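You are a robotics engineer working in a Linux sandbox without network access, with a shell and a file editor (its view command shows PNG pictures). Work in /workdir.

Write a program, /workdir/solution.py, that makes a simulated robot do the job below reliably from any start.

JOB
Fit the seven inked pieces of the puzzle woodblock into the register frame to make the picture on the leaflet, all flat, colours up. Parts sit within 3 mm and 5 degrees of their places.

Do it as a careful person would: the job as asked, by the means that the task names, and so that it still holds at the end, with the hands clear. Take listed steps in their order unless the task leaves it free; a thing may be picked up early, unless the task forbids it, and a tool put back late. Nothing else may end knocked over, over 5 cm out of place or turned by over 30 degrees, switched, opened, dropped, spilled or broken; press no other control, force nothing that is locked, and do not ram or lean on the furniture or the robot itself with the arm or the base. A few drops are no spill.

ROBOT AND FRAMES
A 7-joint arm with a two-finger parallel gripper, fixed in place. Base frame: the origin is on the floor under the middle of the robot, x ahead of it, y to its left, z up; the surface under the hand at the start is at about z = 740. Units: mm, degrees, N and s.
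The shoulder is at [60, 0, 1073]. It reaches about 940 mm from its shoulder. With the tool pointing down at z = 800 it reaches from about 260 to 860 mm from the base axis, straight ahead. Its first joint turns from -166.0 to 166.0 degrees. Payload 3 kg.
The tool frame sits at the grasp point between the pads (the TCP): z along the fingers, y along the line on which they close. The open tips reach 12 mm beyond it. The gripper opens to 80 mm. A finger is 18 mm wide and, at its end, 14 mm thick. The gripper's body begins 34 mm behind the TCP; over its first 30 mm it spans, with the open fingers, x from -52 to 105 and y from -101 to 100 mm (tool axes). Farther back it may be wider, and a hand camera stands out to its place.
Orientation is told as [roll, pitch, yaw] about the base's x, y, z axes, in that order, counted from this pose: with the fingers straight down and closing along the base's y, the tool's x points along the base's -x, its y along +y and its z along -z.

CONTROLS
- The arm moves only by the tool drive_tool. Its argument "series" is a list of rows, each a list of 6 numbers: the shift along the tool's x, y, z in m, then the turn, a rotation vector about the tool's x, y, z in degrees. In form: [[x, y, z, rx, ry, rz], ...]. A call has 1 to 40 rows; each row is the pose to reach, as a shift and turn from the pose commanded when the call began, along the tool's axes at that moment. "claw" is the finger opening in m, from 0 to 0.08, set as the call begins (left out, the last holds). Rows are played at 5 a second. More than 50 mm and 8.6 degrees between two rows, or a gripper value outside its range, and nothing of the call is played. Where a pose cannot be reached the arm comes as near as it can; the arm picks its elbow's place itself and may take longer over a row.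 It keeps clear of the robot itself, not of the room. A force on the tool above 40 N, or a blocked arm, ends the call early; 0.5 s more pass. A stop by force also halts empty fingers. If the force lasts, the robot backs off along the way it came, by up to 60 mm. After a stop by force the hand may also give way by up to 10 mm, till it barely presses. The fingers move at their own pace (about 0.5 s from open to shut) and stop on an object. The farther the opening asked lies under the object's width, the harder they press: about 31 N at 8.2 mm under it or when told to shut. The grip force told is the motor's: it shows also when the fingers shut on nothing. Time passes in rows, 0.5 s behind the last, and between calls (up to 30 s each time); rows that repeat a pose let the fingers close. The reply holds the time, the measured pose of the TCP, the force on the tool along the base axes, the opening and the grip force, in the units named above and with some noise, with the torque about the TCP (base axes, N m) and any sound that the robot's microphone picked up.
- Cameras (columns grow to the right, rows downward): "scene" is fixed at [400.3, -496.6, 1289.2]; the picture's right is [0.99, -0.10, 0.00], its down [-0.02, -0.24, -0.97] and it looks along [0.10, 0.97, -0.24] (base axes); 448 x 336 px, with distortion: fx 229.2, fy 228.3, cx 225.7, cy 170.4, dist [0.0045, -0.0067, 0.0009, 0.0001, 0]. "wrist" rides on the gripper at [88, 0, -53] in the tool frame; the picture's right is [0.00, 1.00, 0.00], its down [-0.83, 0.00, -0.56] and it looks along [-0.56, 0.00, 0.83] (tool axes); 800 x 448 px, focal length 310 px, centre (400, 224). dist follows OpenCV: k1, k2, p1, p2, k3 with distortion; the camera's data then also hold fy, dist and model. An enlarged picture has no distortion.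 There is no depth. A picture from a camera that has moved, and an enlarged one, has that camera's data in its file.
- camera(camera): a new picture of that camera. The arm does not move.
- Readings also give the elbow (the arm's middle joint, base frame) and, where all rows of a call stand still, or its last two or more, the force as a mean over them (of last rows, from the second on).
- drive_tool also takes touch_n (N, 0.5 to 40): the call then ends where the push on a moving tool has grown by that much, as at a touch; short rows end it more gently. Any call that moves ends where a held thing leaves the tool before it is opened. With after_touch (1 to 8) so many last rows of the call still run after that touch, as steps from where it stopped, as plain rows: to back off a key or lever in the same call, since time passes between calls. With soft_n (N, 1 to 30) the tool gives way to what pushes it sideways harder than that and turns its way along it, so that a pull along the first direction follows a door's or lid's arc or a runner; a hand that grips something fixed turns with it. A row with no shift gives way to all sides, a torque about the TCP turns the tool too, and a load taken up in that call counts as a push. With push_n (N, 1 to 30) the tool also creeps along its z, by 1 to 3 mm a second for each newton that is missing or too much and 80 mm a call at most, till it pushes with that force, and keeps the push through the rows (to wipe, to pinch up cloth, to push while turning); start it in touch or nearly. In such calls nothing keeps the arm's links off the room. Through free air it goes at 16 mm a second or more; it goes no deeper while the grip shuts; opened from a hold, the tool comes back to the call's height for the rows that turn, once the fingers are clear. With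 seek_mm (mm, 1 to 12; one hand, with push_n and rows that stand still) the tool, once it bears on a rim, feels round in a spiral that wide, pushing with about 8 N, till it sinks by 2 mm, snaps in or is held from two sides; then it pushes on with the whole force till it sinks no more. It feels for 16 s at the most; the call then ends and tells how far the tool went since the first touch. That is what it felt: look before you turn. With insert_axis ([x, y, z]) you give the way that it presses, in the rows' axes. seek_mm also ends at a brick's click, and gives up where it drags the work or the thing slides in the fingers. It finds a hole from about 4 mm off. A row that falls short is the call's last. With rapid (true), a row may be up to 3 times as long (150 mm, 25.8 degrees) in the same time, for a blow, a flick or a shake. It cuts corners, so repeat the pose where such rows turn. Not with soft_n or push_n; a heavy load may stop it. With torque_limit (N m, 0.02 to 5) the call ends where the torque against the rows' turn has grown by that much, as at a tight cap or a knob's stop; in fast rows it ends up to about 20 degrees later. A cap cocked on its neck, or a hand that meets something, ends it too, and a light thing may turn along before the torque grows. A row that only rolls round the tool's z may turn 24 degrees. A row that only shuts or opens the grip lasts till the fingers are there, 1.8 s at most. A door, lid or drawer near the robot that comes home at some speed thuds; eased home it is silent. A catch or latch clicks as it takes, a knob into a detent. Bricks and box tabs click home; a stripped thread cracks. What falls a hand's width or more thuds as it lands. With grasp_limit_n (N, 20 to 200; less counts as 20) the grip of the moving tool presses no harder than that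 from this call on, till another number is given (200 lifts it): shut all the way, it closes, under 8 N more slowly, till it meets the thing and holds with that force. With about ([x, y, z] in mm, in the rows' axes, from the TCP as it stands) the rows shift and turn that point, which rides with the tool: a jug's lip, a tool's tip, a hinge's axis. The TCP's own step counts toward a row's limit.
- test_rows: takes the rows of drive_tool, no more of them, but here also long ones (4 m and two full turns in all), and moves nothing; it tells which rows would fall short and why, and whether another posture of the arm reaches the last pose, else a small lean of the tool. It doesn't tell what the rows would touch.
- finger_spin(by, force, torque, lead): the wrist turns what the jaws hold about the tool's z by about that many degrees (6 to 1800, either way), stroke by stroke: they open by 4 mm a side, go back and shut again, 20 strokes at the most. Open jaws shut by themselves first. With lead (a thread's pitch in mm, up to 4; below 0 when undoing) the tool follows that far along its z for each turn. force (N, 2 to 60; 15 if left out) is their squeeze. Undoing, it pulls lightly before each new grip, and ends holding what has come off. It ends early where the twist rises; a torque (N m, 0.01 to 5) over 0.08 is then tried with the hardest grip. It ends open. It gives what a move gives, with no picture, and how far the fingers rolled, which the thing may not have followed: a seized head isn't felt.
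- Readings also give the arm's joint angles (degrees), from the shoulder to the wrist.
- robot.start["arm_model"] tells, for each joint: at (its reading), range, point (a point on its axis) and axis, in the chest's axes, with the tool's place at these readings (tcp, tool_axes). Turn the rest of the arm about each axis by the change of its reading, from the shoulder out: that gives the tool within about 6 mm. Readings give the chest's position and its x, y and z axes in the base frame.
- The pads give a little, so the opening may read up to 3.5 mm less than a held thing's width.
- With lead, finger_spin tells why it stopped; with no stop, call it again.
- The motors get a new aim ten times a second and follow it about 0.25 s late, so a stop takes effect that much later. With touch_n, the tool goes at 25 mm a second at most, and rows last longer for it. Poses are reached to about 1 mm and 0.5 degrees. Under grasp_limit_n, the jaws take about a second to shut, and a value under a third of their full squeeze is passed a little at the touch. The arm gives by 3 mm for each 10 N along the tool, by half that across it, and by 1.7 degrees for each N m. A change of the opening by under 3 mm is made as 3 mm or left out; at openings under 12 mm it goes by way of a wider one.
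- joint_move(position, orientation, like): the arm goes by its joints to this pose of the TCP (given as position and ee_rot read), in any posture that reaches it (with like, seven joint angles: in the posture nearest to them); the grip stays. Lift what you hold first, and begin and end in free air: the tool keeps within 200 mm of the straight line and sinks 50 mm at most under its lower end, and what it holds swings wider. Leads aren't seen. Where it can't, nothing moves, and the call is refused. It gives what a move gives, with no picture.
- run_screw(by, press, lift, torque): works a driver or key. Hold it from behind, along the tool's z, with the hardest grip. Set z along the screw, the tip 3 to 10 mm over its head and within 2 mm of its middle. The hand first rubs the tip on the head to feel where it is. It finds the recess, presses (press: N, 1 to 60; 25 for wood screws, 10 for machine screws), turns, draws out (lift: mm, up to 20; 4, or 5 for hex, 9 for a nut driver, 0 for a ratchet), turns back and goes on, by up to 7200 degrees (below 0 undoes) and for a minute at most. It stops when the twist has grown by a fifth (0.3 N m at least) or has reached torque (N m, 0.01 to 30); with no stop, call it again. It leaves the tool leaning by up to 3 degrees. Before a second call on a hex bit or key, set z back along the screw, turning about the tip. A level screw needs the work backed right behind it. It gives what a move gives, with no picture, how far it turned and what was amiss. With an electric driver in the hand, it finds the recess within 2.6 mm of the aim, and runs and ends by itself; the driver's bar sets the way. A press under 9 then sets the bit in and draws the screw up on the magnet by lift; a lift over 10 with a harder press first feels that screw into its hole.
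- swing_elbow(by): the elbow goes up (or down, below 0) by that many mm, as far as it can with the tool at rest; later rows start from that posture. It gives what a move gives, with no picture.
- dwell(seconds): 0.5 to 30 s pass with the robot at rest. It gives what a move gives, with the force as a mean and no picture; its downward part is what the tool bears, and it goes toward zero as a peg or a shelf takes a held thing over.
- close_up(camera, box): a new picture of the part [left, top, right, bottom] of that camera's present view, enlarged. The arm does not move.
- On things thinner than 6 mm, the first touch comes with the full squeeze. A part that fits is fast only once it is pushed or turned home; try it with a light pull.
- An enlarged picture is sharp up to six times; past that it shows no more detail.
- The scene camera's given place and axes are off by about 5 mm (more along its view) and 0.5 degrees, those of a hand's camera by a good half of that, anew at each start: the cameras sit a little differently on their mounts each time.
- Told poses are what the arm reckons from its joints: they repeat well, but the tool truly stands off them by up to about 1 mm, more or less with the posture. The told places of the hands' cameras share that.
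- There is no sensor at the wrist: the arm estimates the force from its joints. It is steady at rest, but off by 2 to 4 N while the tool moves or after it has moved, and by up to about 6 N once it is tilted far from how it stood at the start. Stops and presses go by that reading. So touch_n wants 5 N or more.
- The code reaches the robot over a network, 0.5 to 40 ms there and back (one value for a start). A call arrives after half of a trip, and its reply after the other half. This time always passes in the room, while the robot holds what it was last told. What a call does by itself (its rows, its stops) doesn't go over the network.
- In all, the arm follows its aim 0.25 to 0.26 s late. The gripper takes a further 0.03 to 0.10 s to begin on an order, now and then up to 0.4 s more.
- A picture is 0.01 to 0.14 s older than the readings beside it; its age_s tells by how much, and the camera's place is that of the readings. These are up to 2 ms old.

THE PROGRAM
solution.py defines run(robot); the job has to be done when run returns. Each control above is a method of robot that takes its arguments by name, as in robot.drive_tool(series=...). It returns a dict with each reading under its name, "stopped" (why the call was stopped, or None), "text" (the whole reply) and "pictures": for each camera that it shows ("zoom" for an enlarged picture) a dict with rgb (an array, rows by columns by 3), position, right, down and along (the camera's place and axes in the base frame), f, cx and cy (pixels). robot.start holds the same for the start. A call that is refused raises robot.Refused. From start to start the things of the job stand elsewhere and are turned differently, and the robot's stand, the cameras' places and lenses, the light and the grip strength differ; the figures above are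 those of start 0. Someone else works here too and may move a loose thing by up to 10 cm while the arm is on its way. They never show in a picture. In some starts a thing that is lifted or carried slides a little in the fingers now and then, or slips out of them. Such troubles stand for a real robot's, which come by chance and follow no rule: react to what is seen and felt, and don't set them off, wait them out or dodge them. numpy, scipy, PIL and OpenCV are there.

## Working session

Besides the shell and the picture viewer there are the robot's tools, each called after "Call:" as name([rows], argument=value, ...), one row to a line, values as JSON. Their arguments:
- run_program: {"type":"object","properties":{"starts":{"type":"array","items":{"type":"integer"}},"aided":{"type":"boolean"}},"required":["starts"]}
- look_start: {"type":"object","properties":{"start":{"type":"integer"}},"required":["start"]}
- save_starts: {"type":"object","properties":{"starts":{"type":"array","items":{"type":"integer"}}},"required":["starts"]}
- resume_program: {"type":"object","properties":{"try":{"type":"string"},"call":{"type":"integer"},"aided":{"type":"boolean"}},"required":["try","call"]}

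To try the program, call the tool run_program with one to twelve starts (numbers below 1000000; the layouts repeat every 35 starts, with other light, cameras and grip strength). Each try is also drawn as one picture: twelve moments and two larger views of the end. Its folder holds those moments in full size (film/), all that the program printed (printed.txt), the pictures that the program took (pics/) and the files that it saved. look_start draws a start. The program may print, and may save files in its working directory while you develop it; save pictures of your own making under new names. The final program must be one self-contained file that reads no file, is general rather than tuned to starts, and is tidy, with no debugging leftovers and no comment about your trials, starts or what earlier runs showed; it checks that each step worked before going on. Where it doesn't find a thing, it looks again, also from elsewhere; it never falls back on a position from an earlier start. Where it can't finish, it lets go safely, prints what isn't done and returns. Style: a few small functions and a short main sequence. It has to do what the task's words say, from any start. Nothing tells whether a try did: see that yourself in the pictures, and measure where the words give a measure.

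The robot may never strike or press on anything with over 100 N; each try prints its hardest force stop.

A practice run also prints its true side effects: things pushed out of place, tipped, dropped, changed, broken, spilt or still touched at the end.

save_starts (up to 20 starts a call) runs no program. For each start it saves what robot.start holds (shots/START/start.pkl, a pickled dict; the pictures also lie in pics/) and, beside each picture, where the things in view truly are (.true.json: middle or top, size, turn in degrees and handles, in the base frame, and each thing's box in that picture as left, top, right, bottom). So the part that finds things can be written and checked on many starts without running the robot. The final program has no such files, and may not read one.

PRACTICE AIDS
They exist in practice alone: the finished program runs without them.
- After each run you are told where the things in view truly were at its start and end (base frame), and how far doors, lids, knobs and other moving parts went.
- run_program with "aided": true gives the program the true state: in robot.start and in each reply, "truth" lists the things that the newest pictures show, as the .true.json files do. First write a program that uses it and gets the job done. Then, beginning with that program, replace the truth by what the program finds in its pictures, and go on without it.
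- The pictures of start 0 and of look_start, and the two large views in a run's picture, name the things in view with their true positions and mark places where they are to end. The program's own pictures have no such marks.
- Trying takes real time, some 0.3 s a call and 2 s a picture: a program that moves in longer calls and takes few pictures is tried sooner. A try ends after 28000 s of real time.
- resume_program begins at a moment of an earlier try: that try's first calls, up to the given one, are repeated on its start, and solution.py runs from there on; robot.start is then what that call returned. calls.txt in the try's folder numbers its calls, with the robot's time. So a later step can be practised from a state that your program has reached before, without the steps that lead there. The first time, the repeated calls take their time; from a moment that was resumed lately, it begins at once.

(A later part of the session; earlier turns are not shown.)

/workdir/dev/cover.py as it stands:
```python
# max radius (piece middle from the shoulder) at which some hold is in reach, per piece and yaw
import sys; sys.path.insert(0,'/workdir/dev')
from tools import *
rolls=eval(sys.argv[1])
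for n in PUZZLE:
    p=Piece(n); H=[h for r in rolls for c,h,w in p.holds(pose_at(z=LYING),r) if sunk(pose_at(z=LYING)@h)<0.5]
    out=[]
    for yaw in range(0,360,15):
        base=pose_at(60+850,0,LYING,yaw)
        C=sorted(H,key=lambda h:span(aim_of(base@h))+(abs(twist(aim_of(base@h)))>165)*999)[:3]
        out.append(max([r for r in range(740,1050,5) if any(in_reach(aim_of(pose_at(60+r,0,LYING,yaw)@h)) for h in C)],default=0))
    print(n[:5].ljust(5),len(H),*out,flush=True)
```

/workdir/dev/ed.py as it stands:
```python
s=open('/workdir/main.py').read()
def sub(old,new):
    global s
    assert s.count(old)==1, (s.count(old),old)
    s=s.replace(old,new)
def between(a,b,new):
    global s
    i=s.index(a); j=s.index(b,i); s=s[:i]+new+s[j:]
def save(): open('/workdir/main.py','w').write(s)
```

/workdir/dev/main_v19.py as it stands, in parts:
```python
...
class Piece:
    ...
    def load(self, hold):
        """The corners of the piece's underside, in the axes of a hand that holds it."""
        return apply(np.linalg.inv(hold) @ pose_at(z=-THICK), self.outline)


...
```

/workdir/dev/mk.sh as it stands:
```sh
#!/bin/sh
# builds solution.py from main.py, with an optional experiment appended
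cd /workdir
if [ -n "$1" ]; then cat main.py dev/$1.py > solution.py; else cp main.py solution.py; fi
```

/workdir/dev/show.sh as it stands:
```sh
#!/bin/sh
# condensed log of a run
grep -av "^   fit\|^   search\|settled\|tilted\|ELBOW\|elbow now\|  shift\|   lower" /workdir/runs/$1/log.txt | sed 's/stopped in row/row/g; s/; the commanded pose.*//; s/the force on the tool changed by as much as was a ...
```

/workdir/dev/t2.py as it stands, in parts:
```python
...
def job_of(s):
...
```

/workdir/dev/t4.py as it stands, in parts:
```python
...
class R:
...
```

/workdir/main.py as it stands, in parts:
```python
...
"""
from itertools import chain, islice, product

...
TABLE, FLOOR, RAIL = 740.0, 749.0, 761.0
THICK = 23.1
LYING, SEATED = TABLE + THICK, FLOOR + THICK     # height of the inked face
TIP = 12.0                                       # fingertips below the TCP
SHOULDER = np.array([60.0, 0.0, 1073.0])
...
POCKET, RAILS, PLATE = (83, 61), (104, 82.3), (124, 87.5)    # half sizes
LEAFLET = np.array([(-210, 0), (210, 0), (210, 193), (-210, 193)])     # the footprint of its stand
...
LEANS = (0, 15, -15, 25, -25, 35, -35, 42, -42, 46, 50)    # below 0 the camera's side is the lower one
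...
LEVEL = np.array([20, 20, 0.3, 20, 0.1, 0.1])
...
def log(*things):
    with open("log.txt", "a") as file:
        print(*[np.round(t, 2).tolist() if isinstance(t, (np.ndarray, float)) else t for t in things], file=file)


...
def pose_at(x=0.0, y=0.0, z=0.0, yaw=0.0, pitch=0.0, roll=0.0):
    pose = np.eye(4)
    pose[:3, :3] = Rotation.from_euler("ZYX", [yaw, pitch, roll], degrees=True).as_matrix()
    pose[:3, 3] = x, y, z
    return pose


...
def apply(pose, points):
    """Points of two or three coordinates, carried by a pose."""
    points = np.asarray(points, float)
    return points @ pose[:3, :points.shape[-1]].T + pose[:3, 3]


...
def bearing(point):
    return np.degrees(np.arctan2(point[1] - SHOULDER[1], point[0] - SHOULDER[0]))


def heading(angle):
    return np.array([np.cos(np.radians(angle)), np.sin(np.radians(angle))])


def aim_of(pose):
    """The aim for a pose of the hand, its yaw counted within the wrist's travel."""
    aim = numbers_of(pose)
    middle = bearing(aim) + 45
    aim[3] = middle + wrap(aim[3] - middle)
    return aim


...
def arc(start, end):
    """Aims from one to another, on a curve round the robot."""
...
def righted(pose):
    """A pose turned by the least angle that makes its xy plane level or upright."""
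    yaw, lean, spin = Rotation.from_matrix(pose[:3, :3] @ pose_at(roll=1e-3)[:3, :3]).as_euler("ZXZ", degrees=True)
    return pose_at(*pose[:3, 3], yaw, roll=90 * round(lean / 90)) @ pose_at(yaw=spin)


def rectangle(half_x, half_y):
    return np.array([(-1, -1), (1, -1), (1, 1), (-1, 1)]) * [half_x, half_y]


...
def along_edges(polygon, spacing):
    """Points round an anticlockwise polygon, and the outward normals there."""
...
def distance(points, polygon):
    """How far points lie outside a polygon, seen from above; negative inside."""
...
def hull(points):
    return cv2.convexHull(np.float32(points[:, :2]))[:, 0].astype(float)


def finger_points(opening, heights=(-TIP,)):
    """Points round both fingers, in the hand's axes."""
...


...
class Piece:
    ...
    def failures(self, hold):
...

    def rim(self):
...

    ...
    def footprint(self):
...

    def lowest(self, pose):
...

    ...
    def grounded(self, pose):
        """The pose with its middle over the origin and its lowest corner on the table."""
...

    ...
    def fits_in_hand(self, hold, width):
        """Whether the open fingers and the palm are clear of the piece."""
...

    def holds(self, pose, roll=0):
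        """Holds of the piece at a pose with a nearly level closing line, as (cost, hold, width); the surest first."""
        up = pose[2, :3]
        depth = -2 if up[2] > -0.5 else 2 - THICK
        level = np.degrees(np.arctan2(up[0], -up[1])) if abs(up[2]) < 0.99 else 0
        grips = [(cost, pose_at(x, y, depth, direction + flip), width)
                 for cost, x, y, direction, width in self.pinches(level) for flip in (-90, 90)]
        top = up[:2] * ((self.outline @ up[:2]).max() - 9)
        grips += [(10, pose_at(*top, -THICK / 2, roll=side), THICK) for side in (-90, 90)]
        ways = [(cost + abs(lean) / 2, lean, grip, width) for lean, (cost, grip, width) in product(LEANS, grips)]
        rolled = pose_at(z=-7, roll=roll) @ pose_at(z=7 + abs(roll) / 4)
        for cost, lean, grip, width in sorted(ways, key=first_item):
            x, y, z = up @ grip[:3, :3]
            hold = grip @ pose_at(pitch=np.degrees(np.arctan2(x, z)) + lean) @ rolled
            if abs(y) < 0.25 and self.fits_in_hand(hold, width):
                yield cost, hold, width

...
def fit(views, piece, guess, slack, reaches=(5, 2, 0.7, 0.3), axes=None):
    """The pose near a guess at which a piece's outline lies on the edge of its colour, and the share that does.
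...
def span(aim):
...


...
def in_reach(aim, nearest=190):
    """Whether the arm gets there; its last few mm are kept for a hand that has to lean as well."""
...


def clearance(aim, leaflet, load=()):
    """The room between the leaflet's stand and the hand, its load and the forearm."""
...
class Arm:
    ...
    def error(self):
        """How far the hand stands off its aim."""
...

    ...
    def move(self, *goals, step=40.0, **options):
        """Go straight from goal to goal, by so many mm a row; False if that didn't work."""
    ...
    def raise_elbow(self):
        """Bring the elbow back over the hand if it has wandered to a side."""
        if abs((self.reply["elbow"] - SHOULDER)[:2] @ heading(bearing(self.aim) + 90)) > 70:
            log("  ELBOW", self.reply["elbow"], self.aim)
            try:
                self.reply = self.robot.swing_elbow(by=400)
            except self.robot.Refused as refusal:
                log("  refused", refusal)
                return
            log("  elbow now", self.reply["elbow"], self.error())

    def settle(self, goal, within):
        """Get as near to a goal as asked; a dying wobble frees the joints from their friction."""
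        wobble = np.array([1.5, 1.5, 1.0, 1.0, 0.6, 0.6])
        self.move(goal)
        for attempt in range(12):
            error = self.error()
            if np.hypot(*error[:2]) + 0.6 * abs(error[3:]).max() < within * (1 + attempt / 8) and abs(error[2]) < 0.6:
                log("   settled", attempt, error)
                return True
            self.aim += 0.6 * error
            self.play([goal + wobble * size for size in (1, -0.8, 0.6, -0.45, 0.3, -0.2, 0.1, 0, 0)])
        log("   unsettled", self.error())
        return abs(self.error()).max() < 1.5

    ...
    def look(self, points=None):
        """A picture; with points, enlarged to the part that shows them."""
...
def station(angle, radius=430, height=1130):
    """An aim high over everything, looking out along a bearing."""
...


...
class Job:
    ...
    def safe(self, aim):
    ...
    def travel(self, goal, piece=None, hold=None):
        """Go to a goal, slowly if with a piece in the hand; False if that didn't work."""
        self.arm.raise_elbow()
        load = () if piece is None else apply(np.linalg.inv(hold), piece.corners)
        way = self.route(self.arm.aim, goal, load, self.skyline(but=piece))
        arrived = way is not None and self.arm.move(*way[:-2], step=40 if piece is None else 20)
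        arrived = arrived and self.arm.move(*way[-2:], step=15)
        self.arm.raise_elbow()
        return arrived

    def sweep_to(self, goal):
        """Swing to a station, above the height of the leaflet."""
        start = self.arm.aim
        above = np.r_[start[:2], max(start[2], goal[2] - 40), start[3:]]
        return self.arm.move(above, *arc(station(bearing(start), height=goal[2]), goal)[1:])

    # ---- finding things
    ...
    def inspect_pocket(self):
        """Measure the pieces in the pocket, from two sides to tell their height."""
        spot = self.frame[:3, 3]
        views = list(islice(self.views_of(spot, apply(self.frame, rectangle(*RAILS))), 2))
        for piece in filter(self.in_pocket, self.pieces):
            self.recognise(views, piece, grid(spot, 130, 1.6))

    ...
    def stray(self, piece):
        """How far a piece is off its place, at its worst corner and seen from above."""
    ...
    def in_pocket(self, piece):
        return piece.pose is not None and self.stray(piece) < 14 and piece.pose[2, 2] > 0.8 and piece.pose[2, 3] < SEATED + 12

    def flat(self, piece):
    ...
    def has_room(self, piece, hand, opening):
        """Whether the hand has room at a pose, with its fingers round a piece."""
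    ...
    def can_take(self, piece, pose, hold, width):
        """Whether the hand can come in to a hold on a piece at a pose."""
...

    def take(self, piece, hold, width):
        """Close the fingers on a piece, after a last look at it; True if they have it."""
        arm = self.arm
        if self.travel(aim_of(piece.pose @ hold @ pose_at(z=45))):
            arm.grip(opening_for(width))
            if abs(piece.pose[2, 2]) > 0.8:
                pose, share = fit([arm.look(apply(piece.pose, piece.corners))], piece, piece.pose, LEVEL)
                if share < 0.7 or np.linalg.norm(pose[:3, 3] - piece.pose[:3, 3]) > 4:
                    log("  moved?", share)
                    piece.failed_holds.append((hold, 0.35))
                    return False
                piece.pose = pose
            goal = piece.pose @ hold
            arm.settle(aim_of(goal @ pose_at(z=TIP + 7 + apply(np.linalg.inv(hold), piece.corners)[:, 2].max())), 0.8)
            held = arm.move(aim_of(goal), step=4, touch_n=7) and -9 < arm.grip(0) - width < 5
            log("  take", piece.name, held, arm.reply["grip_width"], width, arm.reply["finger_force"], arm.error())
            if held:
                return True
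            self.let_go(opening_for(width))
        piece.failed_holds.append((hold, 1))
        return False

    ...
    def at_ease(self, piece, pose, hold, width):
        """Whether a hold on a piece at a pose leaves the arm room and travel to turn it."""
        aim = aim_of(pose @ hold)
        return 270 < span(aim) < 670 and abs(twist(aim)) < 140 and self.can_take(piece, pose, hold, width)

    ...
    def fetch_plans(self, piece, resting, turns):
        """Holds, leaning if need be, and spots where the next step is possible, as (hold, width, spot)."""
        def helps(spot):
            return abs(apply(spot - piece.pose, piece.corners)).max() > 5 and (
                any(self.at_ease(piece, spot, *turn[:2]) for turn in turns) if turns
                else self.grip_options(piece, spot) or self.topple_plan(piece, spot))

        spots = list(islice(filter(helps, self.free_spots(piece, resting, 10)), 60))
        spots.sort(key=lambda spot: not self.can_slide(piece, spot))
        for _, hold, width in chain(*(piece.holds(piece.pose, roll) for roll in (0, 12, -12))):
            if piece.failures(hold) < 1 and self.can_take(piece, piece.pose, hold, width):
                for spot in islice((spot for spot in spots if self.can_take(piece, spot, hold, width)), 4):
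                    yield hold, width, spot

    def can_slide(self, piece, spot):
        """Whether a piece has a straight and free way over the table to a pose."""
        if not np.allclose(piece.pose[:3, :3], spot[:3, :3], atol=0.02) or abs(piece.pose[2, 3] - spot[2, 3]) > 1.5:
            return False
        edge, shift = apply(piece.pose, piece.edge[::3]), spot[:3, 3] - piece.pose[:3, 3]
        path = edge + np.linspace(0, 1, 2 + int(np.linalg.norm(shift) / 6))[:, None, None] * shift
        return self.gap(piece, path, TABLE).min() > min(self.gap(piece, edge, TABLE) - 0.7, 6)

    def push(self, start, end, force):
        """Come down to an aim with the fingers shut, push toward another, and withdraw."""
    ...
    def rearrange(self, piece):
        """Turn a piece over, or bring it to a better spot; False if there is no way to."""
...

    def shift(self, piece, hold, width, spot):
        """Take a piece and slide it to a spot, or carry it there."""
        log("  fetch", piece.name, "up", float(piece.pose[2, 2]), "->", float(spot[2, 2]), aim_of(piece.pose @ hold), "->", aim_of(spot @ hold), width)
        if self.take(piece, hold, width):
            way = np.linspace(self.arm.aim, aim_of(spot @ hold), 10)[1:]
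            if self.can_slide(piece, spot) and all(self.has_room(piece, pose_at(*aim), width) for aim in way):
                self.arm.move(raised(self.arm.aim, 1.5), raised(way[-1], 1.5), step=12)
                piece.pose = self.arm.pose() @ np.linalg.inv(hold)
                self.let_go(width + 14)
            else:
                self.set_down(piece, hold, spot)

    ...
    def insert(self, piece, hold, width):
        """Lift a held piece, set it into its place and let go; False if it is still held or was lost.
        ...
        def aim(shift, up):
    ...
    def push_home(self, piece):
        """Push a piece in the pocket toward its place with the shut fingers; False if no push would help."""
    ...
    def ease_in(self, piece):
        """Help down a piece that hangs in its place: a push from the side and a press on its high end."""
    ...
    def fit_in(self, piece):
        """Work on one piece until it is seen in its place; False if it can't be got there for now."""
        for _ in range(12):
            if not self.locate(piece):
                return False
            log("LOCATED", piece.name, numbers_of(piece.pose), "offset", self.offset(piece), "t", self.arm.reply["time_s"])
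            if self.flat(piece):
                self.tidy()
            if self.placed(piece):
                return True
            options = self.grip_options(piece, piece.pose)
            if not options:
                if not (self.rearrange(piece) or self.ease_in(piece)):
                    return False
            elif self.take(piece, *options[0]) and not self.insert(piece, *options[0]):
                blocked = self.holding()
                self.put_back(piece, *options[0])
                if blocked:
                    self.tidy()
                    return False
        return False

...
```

```bash
cd /workdir; cat > dev/brief.sh <<'EOF'
#!/bin/sh
/workdir/dev/show.sh $1 ${2:-140} | grep -av "   test\|^calibrate\|^frame\|^letter\|^leaflet\|  hold\|  pushed\|^END" | sed 's/\(take [a-z]* [A-Za-z]* [0-9.]* [0-9.]*\).*/\1/; s/\([0-9][0-9]\)\.[0-9]/\1/g'
EOF
chmod +x dev/brief.sh; dev/brief.sh 026_start0 | tail -42; echo =====; dev/brief.sh 026_start4 | tail -16
```

```text
  NA [411 334 963 106 0 0] [-73 9.0 8.3 -40 -18 -1.3] None [0.1 -0.2 -0.6] J [163 -14 -106 125 158 -32 -174]
  NA [301 305 1043 51 0 0] [36 34 -69 13 -18 -1.3] None [0.7 1.6 -0.9] J [163 -12 -106 125 161 -32 -176]
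  NA [519 371 1043 161 0 0] [-179 -31 -69 -94 -18 -1.3] None [-0.7 0 0] J [163 -13 -108 125 162 -32 -180]
  NA [473 524 1043 231 0 0] [-132 -182 -68 -161 -18 -1.4] None [-0.6 1.8 -1.9] J [164 -14 -109 124 163 -33 -18
  NA [255 458 1043 -18 0 0] [82 -114 -67 85 -19 -1.6] None [2.2 0.5 -0.2] J [164 -13 -108 125 162 -32 -179]
  NA [427 281 1043 106 0 0] [-87 59 -66 -38 -19 -1.6] None [2.8 1.2 -2.2] J [162 -13 -107 125 162 -32 -181]
  NA [244 507 1100 70 8.0 0] [94 -166 -122 -1.6 -27 -1.7] None [1.1 1.3 -1.7] J [162 -13 -106 125 162 -33 -181]
  NA [461 361 1100 42 8.0 0] [-121 -20 -122 26 -27 -1.7] None [1.1 1.4 -1.7] J [162 -13 -106 125 162 -33 -181]
  NA [583 130 1100 14 8.0 0] [-244 210 -121 54 -27 -1.7] None [1.1 0.3 -0.4] J [162 -13 -106 125 162 -33 -182]
  NA [583 -130 1100 -14 8.0 0] [-244 471 -120 82 -27 -1.9] None [0.5 -1.1 -0.3] J [161 -12 -105 125 163 -32 -182
  NA [461 -361 1100 -42 8.0 0] [-122 702 -119 110 -27 -1.9] None [0.8 -0.7 -2.4] J [160 -12 -105 125 163 -32 -18
  NA [244 -507 1100 -70 8.0 0] [94 848 -118 138 -27 -1.9] None [1.5 0.4 -1.9] J [160 -12 -105 125 163 -33 -182]
  NA [366 377 888 50 0 0] [-26 -35 87 16 -19 -1.8] None [0.6 -0.3 1.2] J [163 -13 -107 125 161 -32 -179]
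  NA [418 392 888 160 0 0] [-76 -49 84 -90 -19 -1.9] None [0.4 0.8 -0.6] J [162 -15 -106 125 160 -32 -182]
  NA [408 428 888 230 0 0] [-65 -85 82 -156 -19 -1.9] None [0.3 0.2 -0.1] J [163 -16 -108 124 161 -32 -187]
  NA [355 413 888 -19 0 0] [-13 -69 78 90 -19 -1.9] None [1.7 1.5 -0.9] J [163 -16 -106 125 156 -32 -178]
  NA [396 370 888 105 0 0] [-53 -26 76 -33 -19 -1.9] None [1.0 2.0 0.3] J [163 -17 -106 125 155 -32 -179]
  NA [334 337 963 50 0 0] [7.8 5.0 0.7 20 -18 -2.0] None [2.0 1.4 -1.1] J [163 -17 -106 125 155 -32 -178]
  NA [467 375 963 160 0 0] [-121 -33 0 -86 -18 -2.0] None [0 -0.2 -1.6] J [163 -18 -107 125 156 -32 -183]
  NA [440 468 963 230 0 0] [-94 -125 -1.1 -152 -18 -2.0] None [1.2 0.1 0] J [164 -19 -108 124 157 -33 -188]
  NA [307 430 963 -19 0 0] [36 -86 -1.9 94 -18 -2.0] None [0.7 -1.5 -0.2] J [164 -18 -107 125 155 -32 -182]
  NA [410 321 963 105 0 0] [-65 20 -1.7 -30 -18 -2.1] None [-0.4 1.3 -0.5] J [163 -19 -106 125 155 -32 -183]
  NA [299 294 1043 50 0 0] [43 44 -79 23 -18 -2.2] None [0.6 -0.3 -1.3] J [163 -17 -107 125 158 -32 -184]
  NA [518 357 1043 160 0 0] [-173 -18 -78 -84 -18 -2.3] None [-0.6 3.5 0.4] J [164 -17 -108 124 160 -33 -188
  NA [475 510 1043 230 0 0] [-128 -171 -78 -153 -18 -2.2] None [0.8 3.1 -0.5] J [162 -17 -107 124 159 -32 -190
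  NA [255 448 1043 -19 0 0] [86 -106 -76 94 -19 -2.7] None [1.3 -0.2 -1.5] J [164 -15 -108 125 160 -32 -186]
  NA [425 269 1043 105 0 0] [-81 69 -75 -30 -18 -2.8] None [-0.5 3.5 -0.7] J [163 -16 -107 125 160 -33 -187]
SETBACK sea
  NA [450 470 940 50 0 0] [-105 -130 27 25 -18 -2.7] None [-1.2 -0.2 -0.2] J [164 -16 -108 124 159 -33 -187]
  NA [502 484 940 160 0 0] [-156 -143 25 -83 -19 -2.6] None [0.2 -0.8 -0.8] J [163 -17 -107 124 159 -32 -188
  NA [492 521 940 230 0 0] [-144 -179 24 -152 -19 -2.7] None [2.7 -0.5 -0.5] J [163 -18 -107 124 158 -33 -189.
  NA [439 507 940 -19 0 0] [-91 -163 24 96 -19 -2.7] None [0 1.2 0.1] J [164 -17 -108 124 158 -32 -187]
  NA [480 463 940 105 0 0] [-130 -119 23 -28 -19 -2.7] None [1.5 0.4 -0.1] J [164 -18 -108 124 156 -33 -186]
  NA [417 430 960 50 0 0] [-67 -86 2.8 26 -19 -2.5] None [0.9 -0.1 0.2] J [163 -19 -106 124 155 -32 -185]
  NA [550 467 960 160 0 0] [-198 -121 2.0 -82 -19 -3.2] None [1.0 -0.2 0.5] J [163 -19 -107 124 154 -32 -185]
  NA [525 561 960 230 0 0] [-171 -214 1.8 -151 -19 -3.1] None [1.0 -1.4 -0.4] J [163 -20 -106 123 154 -32 -186
  NA [391 524 960 -19 0 0] [-38 -176 2.0 97 -19 -3.1] None [0.5 0 -1.4] J [164 -20 -107 123 154 -32 -185]
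  NA [493 414 960 105 0 0] [-138 -66 1.0 -27 -19 -3.1] None [-0.6 0.8 -0.4] J [164 -20 -107 123 153 -32 -185]
  NA [382 388 1040 50 0 0] [-26 -40 -78 27 -19 -3.1] None [1.5 0.8 -0.6] J [164 -20 -107 123 153 -33 -185]
  NA [602 449 1040 160 0 0] [-245 -100 -77 -81 -20 -3.1] None [0.8 0.5 0.7] J [163 -20 -106 123 153 -32 -186
  NA [340 542 1040 -19 0 0] [15 -193 -76 96 -20 -3.1] None [2.1 -0.3 0.9] J [164 -20 -107 123 153 -32 -184]
  NA [508 361 1040 105 0 0] [-150 -12 -75 -27 -20 -3.1] None [0.7 -0.9 -0.6] J [163 -20 -107 123 153 -32 -184.
=====
LOCATED sun [417 331 763 59 0 0]  t 915
  take sun True 34 35
DROP sun 20 0
  LOST sun [529 372 810] 934
LOCATED sun [527 396 795 -56 0.3 0.1]  t 988
  take sun True 34 35
LOCATED sun [575 393 772 -50 0 0]  t 1030
LOCATED cloud [307 585 763 97 0 0]  t 1036
  take cloud True 49 49
DROP cloud 45 35
  LOST cloud [587 500 826] 1058
  NA [582 520 854 103 35 0] [0.5 -5.7 -7.2 0.2 -0.1 -0.1] None [0 1.0 0.2] J [54 77 -7.4 26 -20 97 -51]
LOCATED cloud [704 494 740 -173 0 180]  t 1078
SETBACK cloud
LOCATED cloud [704 494 740 -173 0 -179]  t 1087
SETBACK cloud
```

```bash
cd /workdir && dev/brief.sh 026_start6 | head -90
```

```text
FRAME [586 102 761 -90 0 0] LEAFLET [817 101 740 -90 0 0]
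LOCATED hull [449 54 763 -115 0 0]  t 55
  take hull True 22 23
DROP hull 6 0
  LOST hull [564 142 806] 71
LOCATED hull [577 115 771 -75 0 0]  t 118
  take hull True 22 23
LOCATED hull [565 129 772 -90 0 0]  t 162
  push hull 90 1.3
  after push hull [0.2 0.5 -0.3 0 0 0]
LOCATED sea [405 -166 763 157 0 0]  t 192
  take sea True 34 34
DROP sea 20 45
  LOST sea [550 126 880] 212
LOCATED sea [550 98 779 -77 3.8 -6.6]  t 260
  take sea True 34 34
LOCATED sea [542 99 771 -90 0 0]  t 300
  push sea 72 0.6
  after push sea [-0.5 0.1 -0.1 0.2 0 0]
LOCATED hull [573 133 772 -79 0 0]  t 359
SETBACK hull
LOCATED hull [573 133 771 -79 0 0]  t 395
SETBACK hull
LOCATED headland [540 337 763 151 0 0]  t 403
  take headland True 27 28
DROP headland 6 45
  LOST headland [598 60 832] 424
LOCATED headland [589 27 782 -109 -13 4.2]  t 473
  take headland True 35 36
LOCATED headland [578 55 772 -90 0 0]  t 512
  push headland 96 3.1
  after push headland [-2.3 -0.5 0 -0.7 0 0]
LOCATED sail [768 -249 763 -164 0 0]  t 544
  take sail True 70 71
DROP sail 6 0
  LOST sail [602 107 808] 563
LOCATED sail [619 142 778 -119 -23 -13]  t 609
  fetch sail up 0.8 -> 1.0 [614 147 780 -2.5 24 -2.2] -> [716 217 763 0.7 1.4 12] 62
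  take sail True 60 62
  NA [716 217 808 0.7 1.4 12] [-0.4 -0.3 -0.6 0 0 0.1] row 11: SLIP
  LOST sail [716 217 808] 625
LOCATED sail [729 217 739 -11 0 179]  t 631
  fetch sail up -1.0 -> -1.0 [732 209 761 -11 0 0] -> [687 293 761 -11 0 0] 71
  take sail True 70 71
LOCATED sail [685 301 740 -11 0 -180]  t 661
  fetch sail up -1.0 -> -1.0 [687 292 761 168 0 0] -> [723 310 761 168 0 0] 71
  take sail True 70 71
LOCATED sail [720 318 739 -11 0 179]  t 690
  fetch sail up -1.0 -> -0.2 [717 313 761 -101 45 0] -> [735 286 777 -11 -29 0] 44
  take sail True 45 44
   body sail 0.8 [747 285 768]
LOCATED sail [746 286 767 78 0 90]  t 753
  fetch sail up 0 -> 0 [735 288 801 78 0 0] -> [565 279 802 78 0 0] 23
  take sail True 23 23
LOCATED sail [577 277 768 77 0.5 90]  t 813
  fetch sail up 0 -> 0.9 [575 279 774 -22 45 -14] -> [527 300 775 38 -28 -11] 43
  take sail True 44 43
LOCATED sail [530 301 763 126 0 0]  t 847
  take sail True 70 71
SETBACK sail
LOCATED sail [530 302 763 126 0 0]  t 894
  take sail True 70 71
SETBACK sail
LOCATED sky [728 32 763 93 0 0]  t 939
  take sky True 21 22
DROP sky 45 45
  LOST sky [622 113 836] 960
LOCATED sky [603 71 785 -134 -23 3.6]  t 1009
  take sky True 21 22
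LOCATED sky [620 69 772 -90 0 0]  t 1054
LOCATED sun [672 -186 763 45 0 0]  t 1061
  take sun True 34 35
DROP sun 6 0
  LOST sun [626 70 809] 1080
   body sun 0.5 [613 57 788]
LOCATED sun [613 57 788 118 -25 32]  t 1131
  fetch sun up 0.7 -> 1.0 [611 59 787 175 0 0] -> [551 -60 761 -139 40 0] 40
  take sun True 40 40
  NA [551 -60 761 -139 40 0] [0.4 0.7 0.4 -0.1 -0.2 -0.5] row 6: TOUCH
LOCATED sun [552 -58 763 -54 0 0]  t 1174
  take sun True 34 35
LOCATED sun [606 59 772 -91 0 0]  t 1224
LOCATED cloud [702 417 763 -142 0 0]  t 1230
  take cloud True 49 49
DROP cloud 20 35
  LOST cloud [681 158 843] 1248
LOCATED cloud [739 208 740 -40 0 -179]  t 1270
  fetch cloud up -1.0 -> -1.0 [727 192 761 -100 0 0] -> [720 155 761 -55 0 0] 49
  take cloud True 49 49
LOCATED cloud [718 174 739 4.7 0 180]  t 1301
```

```bash
cd /workdir && dev/brief.sh 026_start0 170 | head -32; grep -a "ELBOW\|elbow now\|refused" runs/026_start0/log.txt | head -12 | cut -c1-150; echo ====; dev/brief.sh 026_start8 | head -50
```

```text
FRAME [471 495 760 -39 0 0] LEAFLET [537 703 740 -39 0 0]
LOCATED hull [151 407 763 -140 0 0]  t 54
  take hull True 22 23
DROP hull 20 35
  LOST hull [438 498 823] 71
LOCATED hull [440 513 771 -8.0 0 0]  t 119
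  take hull True 22 23
LOCATED hull [436 496 772 -39 0 0]  t 165
LOCATED sea [524 252 762 50 0 0]  t 171
  take sea True 34 34
DROP sea 20 35
  LOST sea [480 427 828] 189
LOCATED sea [498 522 755 -57 3.7 -172]  t 237
  fetch sea up -0.9 -> -1.0 [489 537 778 122 0 -7.8] -> [348 370 761 122 3.7 0] 25
  take sea True 24 25
LOCATED sea [355 352 739 -57 0 -179]  t 269
  fetch sea up -1.0 -> 0 [382 304 760 -57 41 0] -> [362 359 880 212 -48 0] 39
  take sea True 39 39
LOCATED sea [347 345 826 106 -89 -73]  t 336
  fetch sea up 0 -> 1.0 [347 349 876 32 -41 0] -> [386 312 762 -57 48 0] 39
  NA [347 349 876 32 -41 0] [-8.2 -5.4 14 -0.2 0.1 0.2] None [-0.2 0.1 -0.3] J [-52 -27 110 166 -5.0 -32 40]
  take sea False 49 39
LOCATED sea [347 345 826 111 -89 -78]  t 389
  fetch sea up 0 -> 1.0 [347 348 871 33 -41 0] -> [383 315 762 -56 48 0] 38
  NA [347 348 871 33 -41 0] [-14 -9.4 20 0.4 0.1 -0.6] None [1.1 1.5 0.9] J [128 23 -67 167 3.0 -32 33]
  take sea False 48 38
  NA [325 319 1030 50 0 0] [-6.2 3.1 -36 -8.3 -20 0] None [1.5 2.6 0] J [120 -4.0 -62 130 163 -32 -152]
  NA [378 333 1030 160 0 0] [-57 -11 -36 -114 -19 -0.2] None [-0.3 -0.4 -1.2] J [125 -4.6 -68 130 164 -32 -157]
  NA [368 370 1030 230 0 0] [-46 -47 -37 -177 -19 0.1] None [-0.9 -1.1 -0.5] J [135 -7.7 -79 129 164 -32 -165]
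  NA [315 356 1030 -19 0 0] [6.2 -32 -38 70 -19 0.1] None [1.8 -0.3 0.1] J [135 -6.9 -79 129 164 -32 -164]
  NA [355 313 1030 105 0 0] [-33 10 -38 -53 -19 0.1] None [0.8 -0.4 -0.3] J [135 -7.5 -79 129 164 -32 -165]
  NA [292 280 1105 50 0 0] [28 42 -113 1.7 -19 0.1] None [0.6 0.7 -0.5] J [135 -7.7 -78 130 164 -32 -164]
  ELBOW [255.0, 134.1, 1298.0] [456.96, 529.29, 923.98, 233.13, 0.0, 0.0]
  elbow now [237.1, 147.9, 1304.0] [-0.16, -0.09, 0.12, -0.13, 0.0, -0.1]
  ELBOW [40.3, 131.0, 1371.1] [321.77, 332.96, 909.56, 32.98, -41.96, -0.0]
  elbow now [40.1, 131.0, 1372.1] [0.23, -0.86, 0.24, -0.28, -0.14, 0.4]
  ELBOW [-2.8, 134.9, 1363.1] [319.23, 331.19, 916.39, 32.7, -41.8, 0.2]
  elbow now [49.2, 116.2, 1378.2] [-0.23, 0.01, -0.09, -0.1, -0.1, 0.0]
  ELBOW [49.1, 134.1, 1370.0] [321.98, 332.28, 904.74, 33.08, -41.97, -0.0]
  elbow now [50.1, 134.0, 1371.0] [-0.68, -0.18, -0.24, 0.12, -0.03, -0.5]
  ELBOW [5.9, 121.1, 1371.1] [312.55, 326.73, 918.29, 33.5, -41.8, -0.6]
  elbow now [32.2, 113.0, 1377.8] [0.15, -0.23, -0.09, 0.1, 0.0, -0.1]
  ELBOW [190.1, 43.9, 1370.1] [342.9, 343.4, 970.7, 74.2, -19.1, -1.9]
  elbow now [190.1, 43.9, 1370.1] [-0.1, -0.1, -0.2, 0.0, 0.0, 0.0]
====
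FRAME [600 48 760 -85 0 0] LEAFLET [818 55 740 -83 0 0]
LOCATED hull [764 -1.8 762 75 0 0]  t 54
  fetch hull up 1.0 -> 1.0 [762 0.2 760 -4.9 0 0] -> [724 14 761 -4.9 0 0] 67
  take hull True 67 67
LOCATED hull [726 11 762 75 0 0]  t 71
  take hull True 22 23
DROP hull 6 35
  LOST hull [585 72 823] 95
LOCATED hull [545 85 756 -114 -10 162]  t 142
  fetch hull up -0.9 -> -1.0 [546 87 780 -26 14 1.8] -> [454 62 763 64 -2.4 12] 69
  moved? 0.4
LOCATED hull [545 85 755 -114 -9.8 163]  t 185
  fetch hull up -0.9 -> -1.0 [547 87 780 -26 14 2.0] -> [454 62 763 64 -2.0 12] 69
  moved? 0
LOCATED hull [545 85 755 -114 -10 162]  t 228
  fetch hull up -0.9 -> -1.0 [547 87 780 -26 14 1.6] -> [454 62 763 64 -2.7 12] 69
  moved? 0
LOCATED hull [545 85 756 -114 -9.9 162]  t 271
  fetch hull up -0.9 -> -1.0 [547 87 780 -26 14 1.8] -> [454 62 763 64 -2.4 12] 69
  moved? 0
LOCATED hull [545 85 755 -114 -9.9 162]  t 315
  fetch hull up -0.9 -> -1.0 [547 87 780 -27 14 1.8] -> [454 62 763 64 -2.4 12] 69
  moved? 0
LOCATED hull [545 85 755 -114 -9.9 162]  t 360
  fetch hull up -0.9 -> -1.0 [549 84 779 -37 14 -1.0] -> [457 65 763 54 -0.4 12] 67
  moved? 0.3
LOCATED hull [545 85 755 -114 -10 163]  t 405
  fetch hull up -0.9 -> -1.0 [546 87 780 -25 14 2.1] -> [454 62 763 65 -1.8 12] 69
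  moved? 0
LOCATED hull [545 85 755 -114 -9.8 162]  t 449
  fetch hull up -0.9 -> -1.0 [549 84 779 -37 14 -0.9] -> [457 65 763 54 -0.3 12] 67
  moved? 0.3
LOCATED hull [545 85 756 -114 -10 162]  t 492
  fetch hull up -0.9 -> -1.0 [549 84 779 -37 14 -1.1] -> [457 65 763 54 -0.6 12] 67
  moved? 0
LOCATED hull [545 85 755 -114 -9.9 163]  t 539
  fetch hull up -0.9 -> -1.0 [546 87 780 -25 14 2.1] -> [454 62 763 65 -1.9 12] 69
  moved? 0
SETBACK hull
LOCATED hull [545 85 755 -114 -9.9 162]  t 583
  fetch hull up -0.9 -> -1.0 [547 87 780 -26 14 1.9] -> [454 62 763 64 -2.1 12] 69
  moved? 0.4
LOCATED hull [545 85 755 -114 -10 162]  t 627
  fetch hull up -0.9 -> -1.0 [547 87 780 -26 14 1.9] -> [454 62 763 64 -2.2 12] 69
  moved? 0
LOCATED hull [545 85 755 -114 -10 163]  t 672
  fetch hull up -0.9 -> -1.0 [546 87 780 -25 14 2.0] -> [454 62 763 65 -2.1 12] 69
  moved? 0
LOCATED hull [545 85 756 -114 -10 162]  t 716
  fetch hull up -0.9 -> -1.0 [546 87 780 -36 14 -1.0] -> [454 62 763 55 -0.4 12] 68
```

```bash
cd /workdir && cat > dev/rec.py <<'EOF'
import sys; sys.path.insert(0,'/workdir/dev')
from t4 import *
def plog(*a): print(*[np.round(t, 1).tolist() if isinstance(t, (np.ndarray, float)) else t for t in a])
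def job_at(run,t,key='after'):
    r=min(pickle.load(open(f'/workdir/runs/{run}/record.pkl','rb')),key=lambda r:abs(r['t1']-t))
    j=Job(R()); j.frame,j.leaflet,j.area,j.arm.mount,j.arm.aim=(r[k] for k in ('frame','leaflet','area','mount','aim'))
    for p,pose in zip(j.pieces,r[key]): p.pose=pose; p.seen=True
    def shift(piece,hold,width,spot):
        plog('shift',piece.name,aim_of(piece.pose@hold),aim_of(spot@hold),width,spot[2,2]); m=apply(spot,(0,0,-THICK/2)); piece.pose=pose_at(*m[:2])@piece.grounded(righted(spot))
    j.shift=shift; j.push=lambda *a: plog('push',*a)
    return j,[p for p in j.pieces if p.name==r['name']][0],r
def draw(j,centre,half=200,k=1.6):
    im=np.full((int(2*half*k),)*2+(3,),255,np.uint8); F=np.linalg.inv(j.frame); c=apply(F,centre)[:2]
    def poly(P,col): cv2.polylines(im,[np.int32(((apply(F,P)[:,:2]-c)*[1,-1]+half)*k)],True,col,1,cv2.LINE_AA)
    for h in (POCKET,RAILS,PLATE): poly(apply(j.frame,rectangle(*h)),(150,100,0))
    poly(apply(j.leaflet,LEAFLET),(0,0,0)); poly(j.area,(0,200,0))
    for p in j.pieces: poly(p.rim(),(255,0,0) if p.pose[2,2]>0 else (0,0,255))
    poly(np.array([SHOULDER[:2],centre[:2]]),(200,200,200))
    return im
EOF
python3 - <<'EOF'
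import sys; sys.path.insert(0,'/workdir/dev')
from rec import *
ims=[]
for run,t in (('026_start6',359),('026_start4',1078)):
    j,p,r=job_at(run,t); ims.append(draw(j,p.pose[:3,3]))
    H=list(p.holds(p.pose)); print(len(H),sum(j.safe(aim_of(p.pose@h)) for c,h,w in H),sum(j.can_take(p,p.pose,h,w) for c,h,w in H), j.stray(p))
    print(max(clearance(aim_of(p.pose@h),j.leaflet) for c,h,w in H if in_reach(aim_of(p.pose@h))))
Image.fromarray(np.hstack(ims)).save('dev/v.png')
st=pickle.load(open('shots/0/start.pkl','rb')); m=st['arm_model']; print([(j['range']) for j in (m['joints'] if isinstance(m,dict) else m)])
EOF
```

```text
944 871 0 16.696218287124854
214.1893677163733
640 0 0 269.56017374267304
9.003272414333491Traceback (most recent call last):
  File "<stdin>", line 9, in <module>
KeyError: 'joints'
```

View /workdir/dev/v.png

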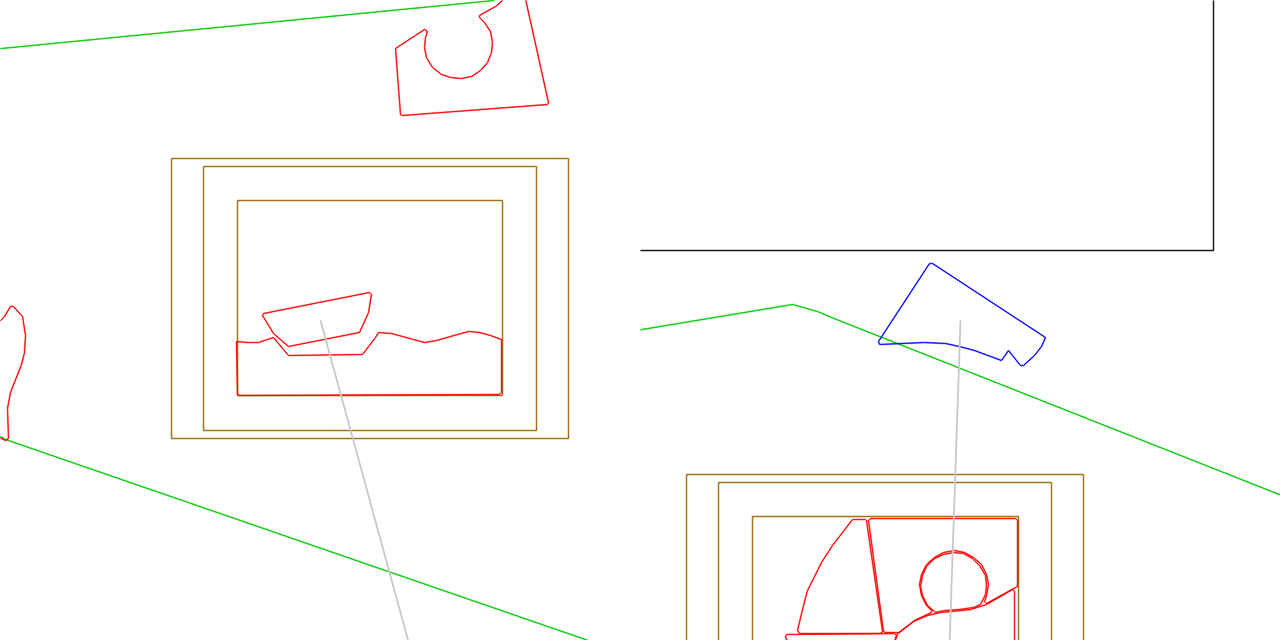

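```bash
cd /workdir && python3 - <<'EOF'
import pickle
st=pickle.load(open('shots/0/start.pkl','rb')); m=st['arm_model']; print(str(m)[:1100])
EOF
grep -a -c "press" runs/026_start*/log.txt; for s in 2 12 15 17; do dev/brief.sh 026_start$s 110 | grep -a "NA \|False\|SETBACK\|moved\|press\|topple\|no way\|body"; done; dev/brief.sh 026_start8 | grep -av "hull\|moved" | head -50
```

```text
{'at': [73.38, -28.55, 13.59, 151.08, 7.7, 57.03, 81.17], 'range': [[-164.0, 164.0], [-99.0, 99.0], [-164.0, 164.0], [6.0, 174.0], [-164.0, 164.0], [-33.0, 179.0], [-209.0, 119.0]], 'point': [[60.0, 0.0, 0.0], [60.0, 0.0, 0.0], [16.8, -144.7, 277.6], [18.4, -71.7, 315.9], [63.8, 292.3, 175.5], [63.8, 292.3, 175.5], [77.3, 379.3, 68.5]], 'axis': [[0.0, 0.0, 1.0], [-0.9582, 0.286, 0.0], [-0.1367, -0.458, 0.8784], [-0.9904, 0.0802, -0.1123], [0.1288, 0.829, -0.5443], [-0.9881, 0.1536, 0.0001], [-0.0001, 0.0, -1.0]], 'slides': [False, False, False, False, False, False, False], 'tcp': [77.3, 379.3, -31.5], 'tool_axes': [[-1.0, 0.0001, 0.0001], [0.0001, 1.0, 0.0], [-0.0001, 0.0, -1.0]]}
runs/026_start0/log.txt:0
runs/026_start12/log.txt:0
runs/026_start15/log.txt:0
runs/026_start17/log.txt:0
runs/026_start2/log.txt:0
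runs/026_start4/log.txt:0
runs/026_start6/log.txt:0
runs/026_start8/log.txt:0
   body headland 0.8 [646 86 756]
  topple headland [607 81 774 -76 0 0] [616 45 787 -76 0 0]
  NA [592 244 784 13 0.3 0] [-0.9 -0.4 1.7 -0.1 -0.2 -0.1] row 9: TOUCH
   body sun 0.5 [626 173 786]
  NA [613 -65 868 59 35 0] [-190 -276 -12 -20 -35 -0.3] row 4: SLIP
  NA [645 -81 809 -96 0 0] [-0.1 -136 9.6 48 -0.2 0.1] row 8: SLIP
   body sail 0.8 [675 -254 760]
  topple sail [682 -241 795 -116 0 0] [665 -275 804 -116 0 0]
   body sun 0.8 [759 -194 757]
   body headland 0.8 [437 351 757]
  topple headland [393 320 775 15 0 0] [430 330 788 15 0 0]
   body sun 0.5 [580 410 789]
  moved? 0.5
   body sun 0.6 [582 410 788]
  NA [441 307 761 198 35 0] [0.1 0.4 1.1 0 -0.1 0] row 6: TOUCH
FRAME [600 48 760 -85 0 0] LEAFLET [818 55 740 -83 0 0]
LOCATED sea [651 -294 762 92 0 0]  t 1096
  take sea True 33 34
DROP sea 6 0
  LOST sea [541 4.4 807] 1122
LOCATED sea [581 55 783 -101 3.3 -39]  t 1169
SETBACK sea
LOCATED sea [581 55 783 -101 3.3 -39]  t 1204
SETBACK sea
LOCATED headland [418 28 763 -28 0 0]  t 1209
  take headland True 27 28
DROP headland 6 0
  LOST headland [623 -3.4 810] 1230
LOCATED headland [603 9.1 772 -105 0 0]  t 1277
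SETBACK headland
LOCATED headland [603 9.0 772 -105 0 0]  t 1314
SETBACK headland
LOCATED sail [751 -215 763 48 0 0]  t 1323
  take sail True 69 71
SETBACK sail
LOCATED sail [751 -214 763 48 0 0]  t 1372
  take sail True 69 71
SETBACK sail
LOCATED sky [569 272 763 97 0 0]  t 1420
  take sky True 21 22
DROP sky 20 0
  LOST sky [624 60 805] 1443
   body sky 0.7 [637 63 782]
LOCATED sky [636 63 782 -82 0 -35]  t 1490
SETBACK sky
LOCATED sky [636 63 782 -82 0 -35]  t 1531
SETBACK sky
LOCATED sun [547 -151 763 42 0 0]  t 1538
  take sun True 34 35
  NA [626 18 810 -110 0 0] [0.9 -4.8 9.4 -0.2 0.3 0] None [-6.2 -8.3 24] J [35 32 -33 121 31 34 90]
DROP sun 20 0
  NA [636 36 819 -110 0.3 0] [-0.7 4.7 -9.7 0.1 -0.3 -0.2] None [-0.1 -1.9 -0.4] J [11 29 -7.2 120 7.2 30 109]
  LOST sun [636 40 809] 1563
LOCATED sun [636 -8.7 772 154 0 0]  t 1613
SETBACK sun
LOCATED sun [636 -8.8 772 153 -0.1 -2.4]  t 1655
SETBACK sun
LOCATED cloud [706 316 763 -66 0 0]  t 1670
  take cloud True 49 49
  NA [640 103 856 -57 35 0] [69 181 0 41 -28 0.1] row 7: SLIP
DROP cloud 20 35
  LOST cloud [709 285 856] 1684
LOCATED cloud [799 291 763 -47 0 0]  t 1702
  fetch cloud up 1.0 -> 1.0 [760 269 761 22 -15 0] -> [670 299 761 22 -14 0] 27
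  take cloud True 22 27
```

```bash
cd /workdir && python3 - <<'EOF'
exec(open('dev/ed.py').read())
sub('''    def settle(self, goal, within):''','''    def unwind(self):
        """If the joints have wound themselves up, go high over the table and take up the usual posture."""
        joints = self.reply["joint angles"]
        if abs(joints[2]) < 50 and abs(joints[4]) < 90:
            return
        goal = station(bearing(self.aim))
        self.move(np.r_[self.aim[:2], goal[2], self.aim[3:]], step=20)
        log("  UNWIND", joints, self.aim)
        with suppress(self.robot.Refused):
            self.reply = self.robot.joint_move(position=goal[:3].tolist(), orientation=goal[:2:-1].tolist(),
                                               like=[float(goal[3]), 0, 0, 110, 0, 70, 0])
        self.aim = aim_of(self.pose())
        log("  unwound", self.reply["joint angles"], self.aim)

    def settle(self, goal, within):''')
between('''            try:
                self.reply = self.robot.swing_elbow''','''    def unwind''','''            with suppress(self.robot.Refused):
                self.reply = self.robot.swing_elbow(by=400)

''')
sub('from itertools import','from contextlib import suppress\nfrom itertools import')
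sub('''        arrived = arrived and self.arm.move(*way[-2:], step=15)
''','''        arrived = arrived and self.arm.move(*way[-2:], step=15)
        if way and not arrived and piece is None:
            self.arm.unwind()
''')
sub('return 270 < span(aim) < 670','return 315 < span(aim) < 670')
sub('''        for piece in filter(self.in_pocket, self.pieces):
''','''        for piece in filter(self.in_pocket, self.pieces if views else ()):
''')
sub('self.stray(piece) < 14 and','self.stray(piece) < 25 and')
between('''            if abs(piece.pose[2, 2]) > 0.8:
                pose, share = fit([arm.look''','''            goal = piece.pose @ hold
''','''            if not self.still_there(piece, hold):
                piece.failed_holds.append((hold, 0.35))
                return False
''')
sub('''    def take(self, piece, hold, width):''','''    def still_there(self, piece, hold):
        """A last look from over a piece. One that was found again but doesn't show from here counts as there."""
        if abs(piece.pose[2, 2]) < 0.8:
            return True
        pose, share = fit([self.arm.look(apply(piece.pose, piece.corners))], piece, piece.pose, LEVEL)
        if share < 0.7:
            log("  moved?", share)
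            return piece.failures(hold) > 0 or piece.lowest(piece.pose) > TABLE + 4
        if np.linalg.norm(pose[:3, 3] - piece.pose[:3, 3]) > 4:
            log("  moved? far")
            return False
        piece.pose = pose
        return True

    def take(self, piece, hold, width):''')
sub('''"""A last look from over a piece. One that was found again but doesn't show from here counts as there."""''','''"""A last look from over a piece; an unclear picture counts against it only once, and not on the frame."""''')
sub('return piece.failures(hold) > 0 or piece.lowest','return bool(piece.failed_holds) or piece.lowest')
sub('def still_there(self, piece, hold)','def still_there(self, piece)')
sub('self.still_there(piece, hold)','self.still_there(piece)')
sub('''        ways = [(cost + abs(lean) / 2, lean, grip, width) for lean, (cost, grip, width) in product(LEANS, grips)]
''','''        ways = [(cost + abs(lean) / 2 + 200 * (up @ grip[:3, 1]) ** 2, lean, grip, width)
                for lean, (cost, grip, width) in product(LEANS, grips) if abs(up @ grip[:3, 1]) < slope]
''')
sub('''            x, y, z = up @ grip[:3, :3]
''','''            x, _, z = up @ grip[:3, :3]
''')
sub('if abs(y) < 0.25 and self.fits_in_hand(hold, width):','if self.fits_in_hand(hold, width):')
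between('    def holds(self, pose, roll=0):','        up = pose[2, :3]','''    def holds(self, pose, slope=0.25, roll=0):
        """Holds of the piece at a pose, as (cost, hold, width); the surest first.

        slope limits that of the closing line; roll sets the hand askew to the piece's sides.
        """
''')
sub('piece.holds(piece.pose, roll) for','piece.holds(piece.pose, 0.72, roll) for')
sub('''    def can_slide(self''','''    def rake_plan(self, piece):
        """Where the shut fingers start and end a pull toward the robot, from behind a piece or beside it, or None."""
        outward, top = bearing(piece.pose[:3, 3]), piece.top()
        points, normals = along_edges(hull(piece.footprint()), 8)
        order = [index for index in np.argsort(-normals @ heading(outward)) if normals[index] @ heading(outward) > -0.3]
        for index, lean, flip, off in product(order, LEANS, (0, 180), (19, 24, 30)):
            hand = pose_at(*points[index] + off * normals[index], top - 8, outward + flip, lean) @ pose_at(z=TIP)
            fingers = apply(hand, finger_points(0, range(-12, 30, 6)))
            pulled = pose_at(*-25 * (normals[index] + heading(outward))) @ hand
            if (self.has_room(piece, hand, 0) and self.safe(aim_of(pulled))
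                    and distance(fingers[fingers[:, 2] < top + 1], piece.footprint()).min() > 2):
                return aim_of(hand), aim_of(pulled)
        return None

    def can_slide(self''')
sub('''    def shift(self, piece, hold, width, spot):''','''    def rake(self, piece):
        """Pull at a piece that no hold can get at; False if there is no way to."""
        pull = self.rake_plan(piece)
        if pull:
            log("  rake", piece.name, *pull)
            self.push(*pull, 10)
        return bool(pull)

    def shift(self, piece, hold, width, spot):''')
sub('if not (self.rearrange(piece) or self.ease_in(piece)):','if not (self.rearrange(piece) or self.ease_in(piece) or self.rake(piece)):')
save()
EOF
sed -i 's/p.holds(pose_at(z=LYING),r)/p.holds(pose_at(z=LYING),0.25,r)/' dev/cover.py
python3 - <<'EOF'
import sys; sys.path.insert(0,'/workdir/dev')
from rec import *
for run,t in (('026_start6',359),('026_start4',1078),('026_start8',1169),('026_start8',1277),('026_start8',1490),('026_start8',1613)):
    j,p,r=job_at(run,t); t0=time.time(); print(run,p.name,j.flat(p), j.flat(p) and j.push_home(p), j.rearrange(p) or j.ease_in(p) or j.rake(p), round(time.time()-t0,1))
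j=job_of(2); p=j.pieces[6]
for n,yaws in ((6,(0,15,195,210)),(4,(60,75,90)),(1,(90,270)),(2,(90,255))):
  p=j.pieces[n]; old=p.pose
  for yaw in yaws:
    out=[]
    for r in (850,870,890):
        p.pose=pose_at(*SHOULDER[:2]+r*heading(-40),LYING,yaw-40); pl=j.rake_plan(p); out.append(pl and round(bearing(SHOULDER+pl[0][:3]-pl[1][:3])+40))
    print(p.name,yaw,out)
  p.pose=old
EOF
```

```text
push [600.4, 128.9, 776.1, -0.7, 0.0, 0.0] [584.0, 129.1, 776.1, -0.7, 0.0, 0.0] 8
push [600.4, 128.9, 776.1, -0.7, 0.0, 0.0] [584.0, 129.1, 776.1, -0.7, 0.0, 0.0] 8
push [569.6, 152.7, 789.0, 16.7, 0.0, 0.0] [569.6, 152.7, 778.1, 16.7, 0.0, 0.0] 15
026_start6 hull True True True 4.3
push [743.9, 473.2, 766.8, 37.5, -15.0, 0.0] [699.2, 455.2, 766.8, 37.5, -15.0, 0.0] 10
026_start4 cloud False False True 5.6
shift sea [595.2, 122.5, 789.0, -105.9, 0.0, -27.7] [662.4, -133.9, 763.9, -105.9, 0.0, 12.0] 37.6 1.0
026_start8 sea False False True 2.0
push [638.9, 0.8, 776.1, 1.0, 0.0, 0.0] [588.9, -0.2, 776.1, 1.0, 0.0, 0.0] 10
026_start8 headland False False True 4.2
push [682.2, 24.0, 813.1, 6.3, 0.0, 0.0] [632.6, 17.9, 813.1, 6.3, 0.0, 0.0] 10
026_start8 sky False False True 2.4
push [690.1, -6.2, 775.9, -0.9, 15.0, -0.0] [640.1, -6.3, 775.9, -0.9, 15.0, -0.0] 10
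026_start8 sun False False True 8.2
cloud 0 [-12, -12, -37]
cloud 15 [-5, -29, -44]
cloud 195 [7, -38, -38]
cloud 210 [15, 15, -30]
sky 60 [30, 30, 52]
sky 75 [38, 37, 38]
sky 90 [14, -41, -41]
sea 90 [0, 45, 45]
sea 270 [0, 45, 45]
headland 90 [1, -29, 45]
headland 255 [1, 27, -53]
```

```bash
cd /workdir && python3 - <<'EOF'
exec(open('dev/ed.py').read())
sub('''and self.safe(aim_of(pulled))
''','''and self.safe(aim_of(pulled)) and span(aim_of(pulled)) > 350
''')
sub('''        return self.arm.move(above, *arc(station(bearing(start), height=goal[2]), goal)[1:])
''','''        if not self.arm.move(above, *arc(station(bearing(start), height=goal[2]), goal)[1:]):
            self.arm.unwind()
''')
save()
EOF
cat > dev/exp_unwind.py <<'EOF'


def run(robot):
    job = Job(robot)
    print(job.arm.reply["joint angles"], job.arm.aim)
    job.sweep_to(station(20))
    print(job.arm.reply["joint angles"], job.arm.aim, job.arm.reply["text"][:200])
    job.sweep_to(station(-20))
    print(job.arm.reply["joint angles"], job.arm.aim, job.arm.error())
EOF
dev/mk.sh exp_unwind
```

```text
(no output)
```

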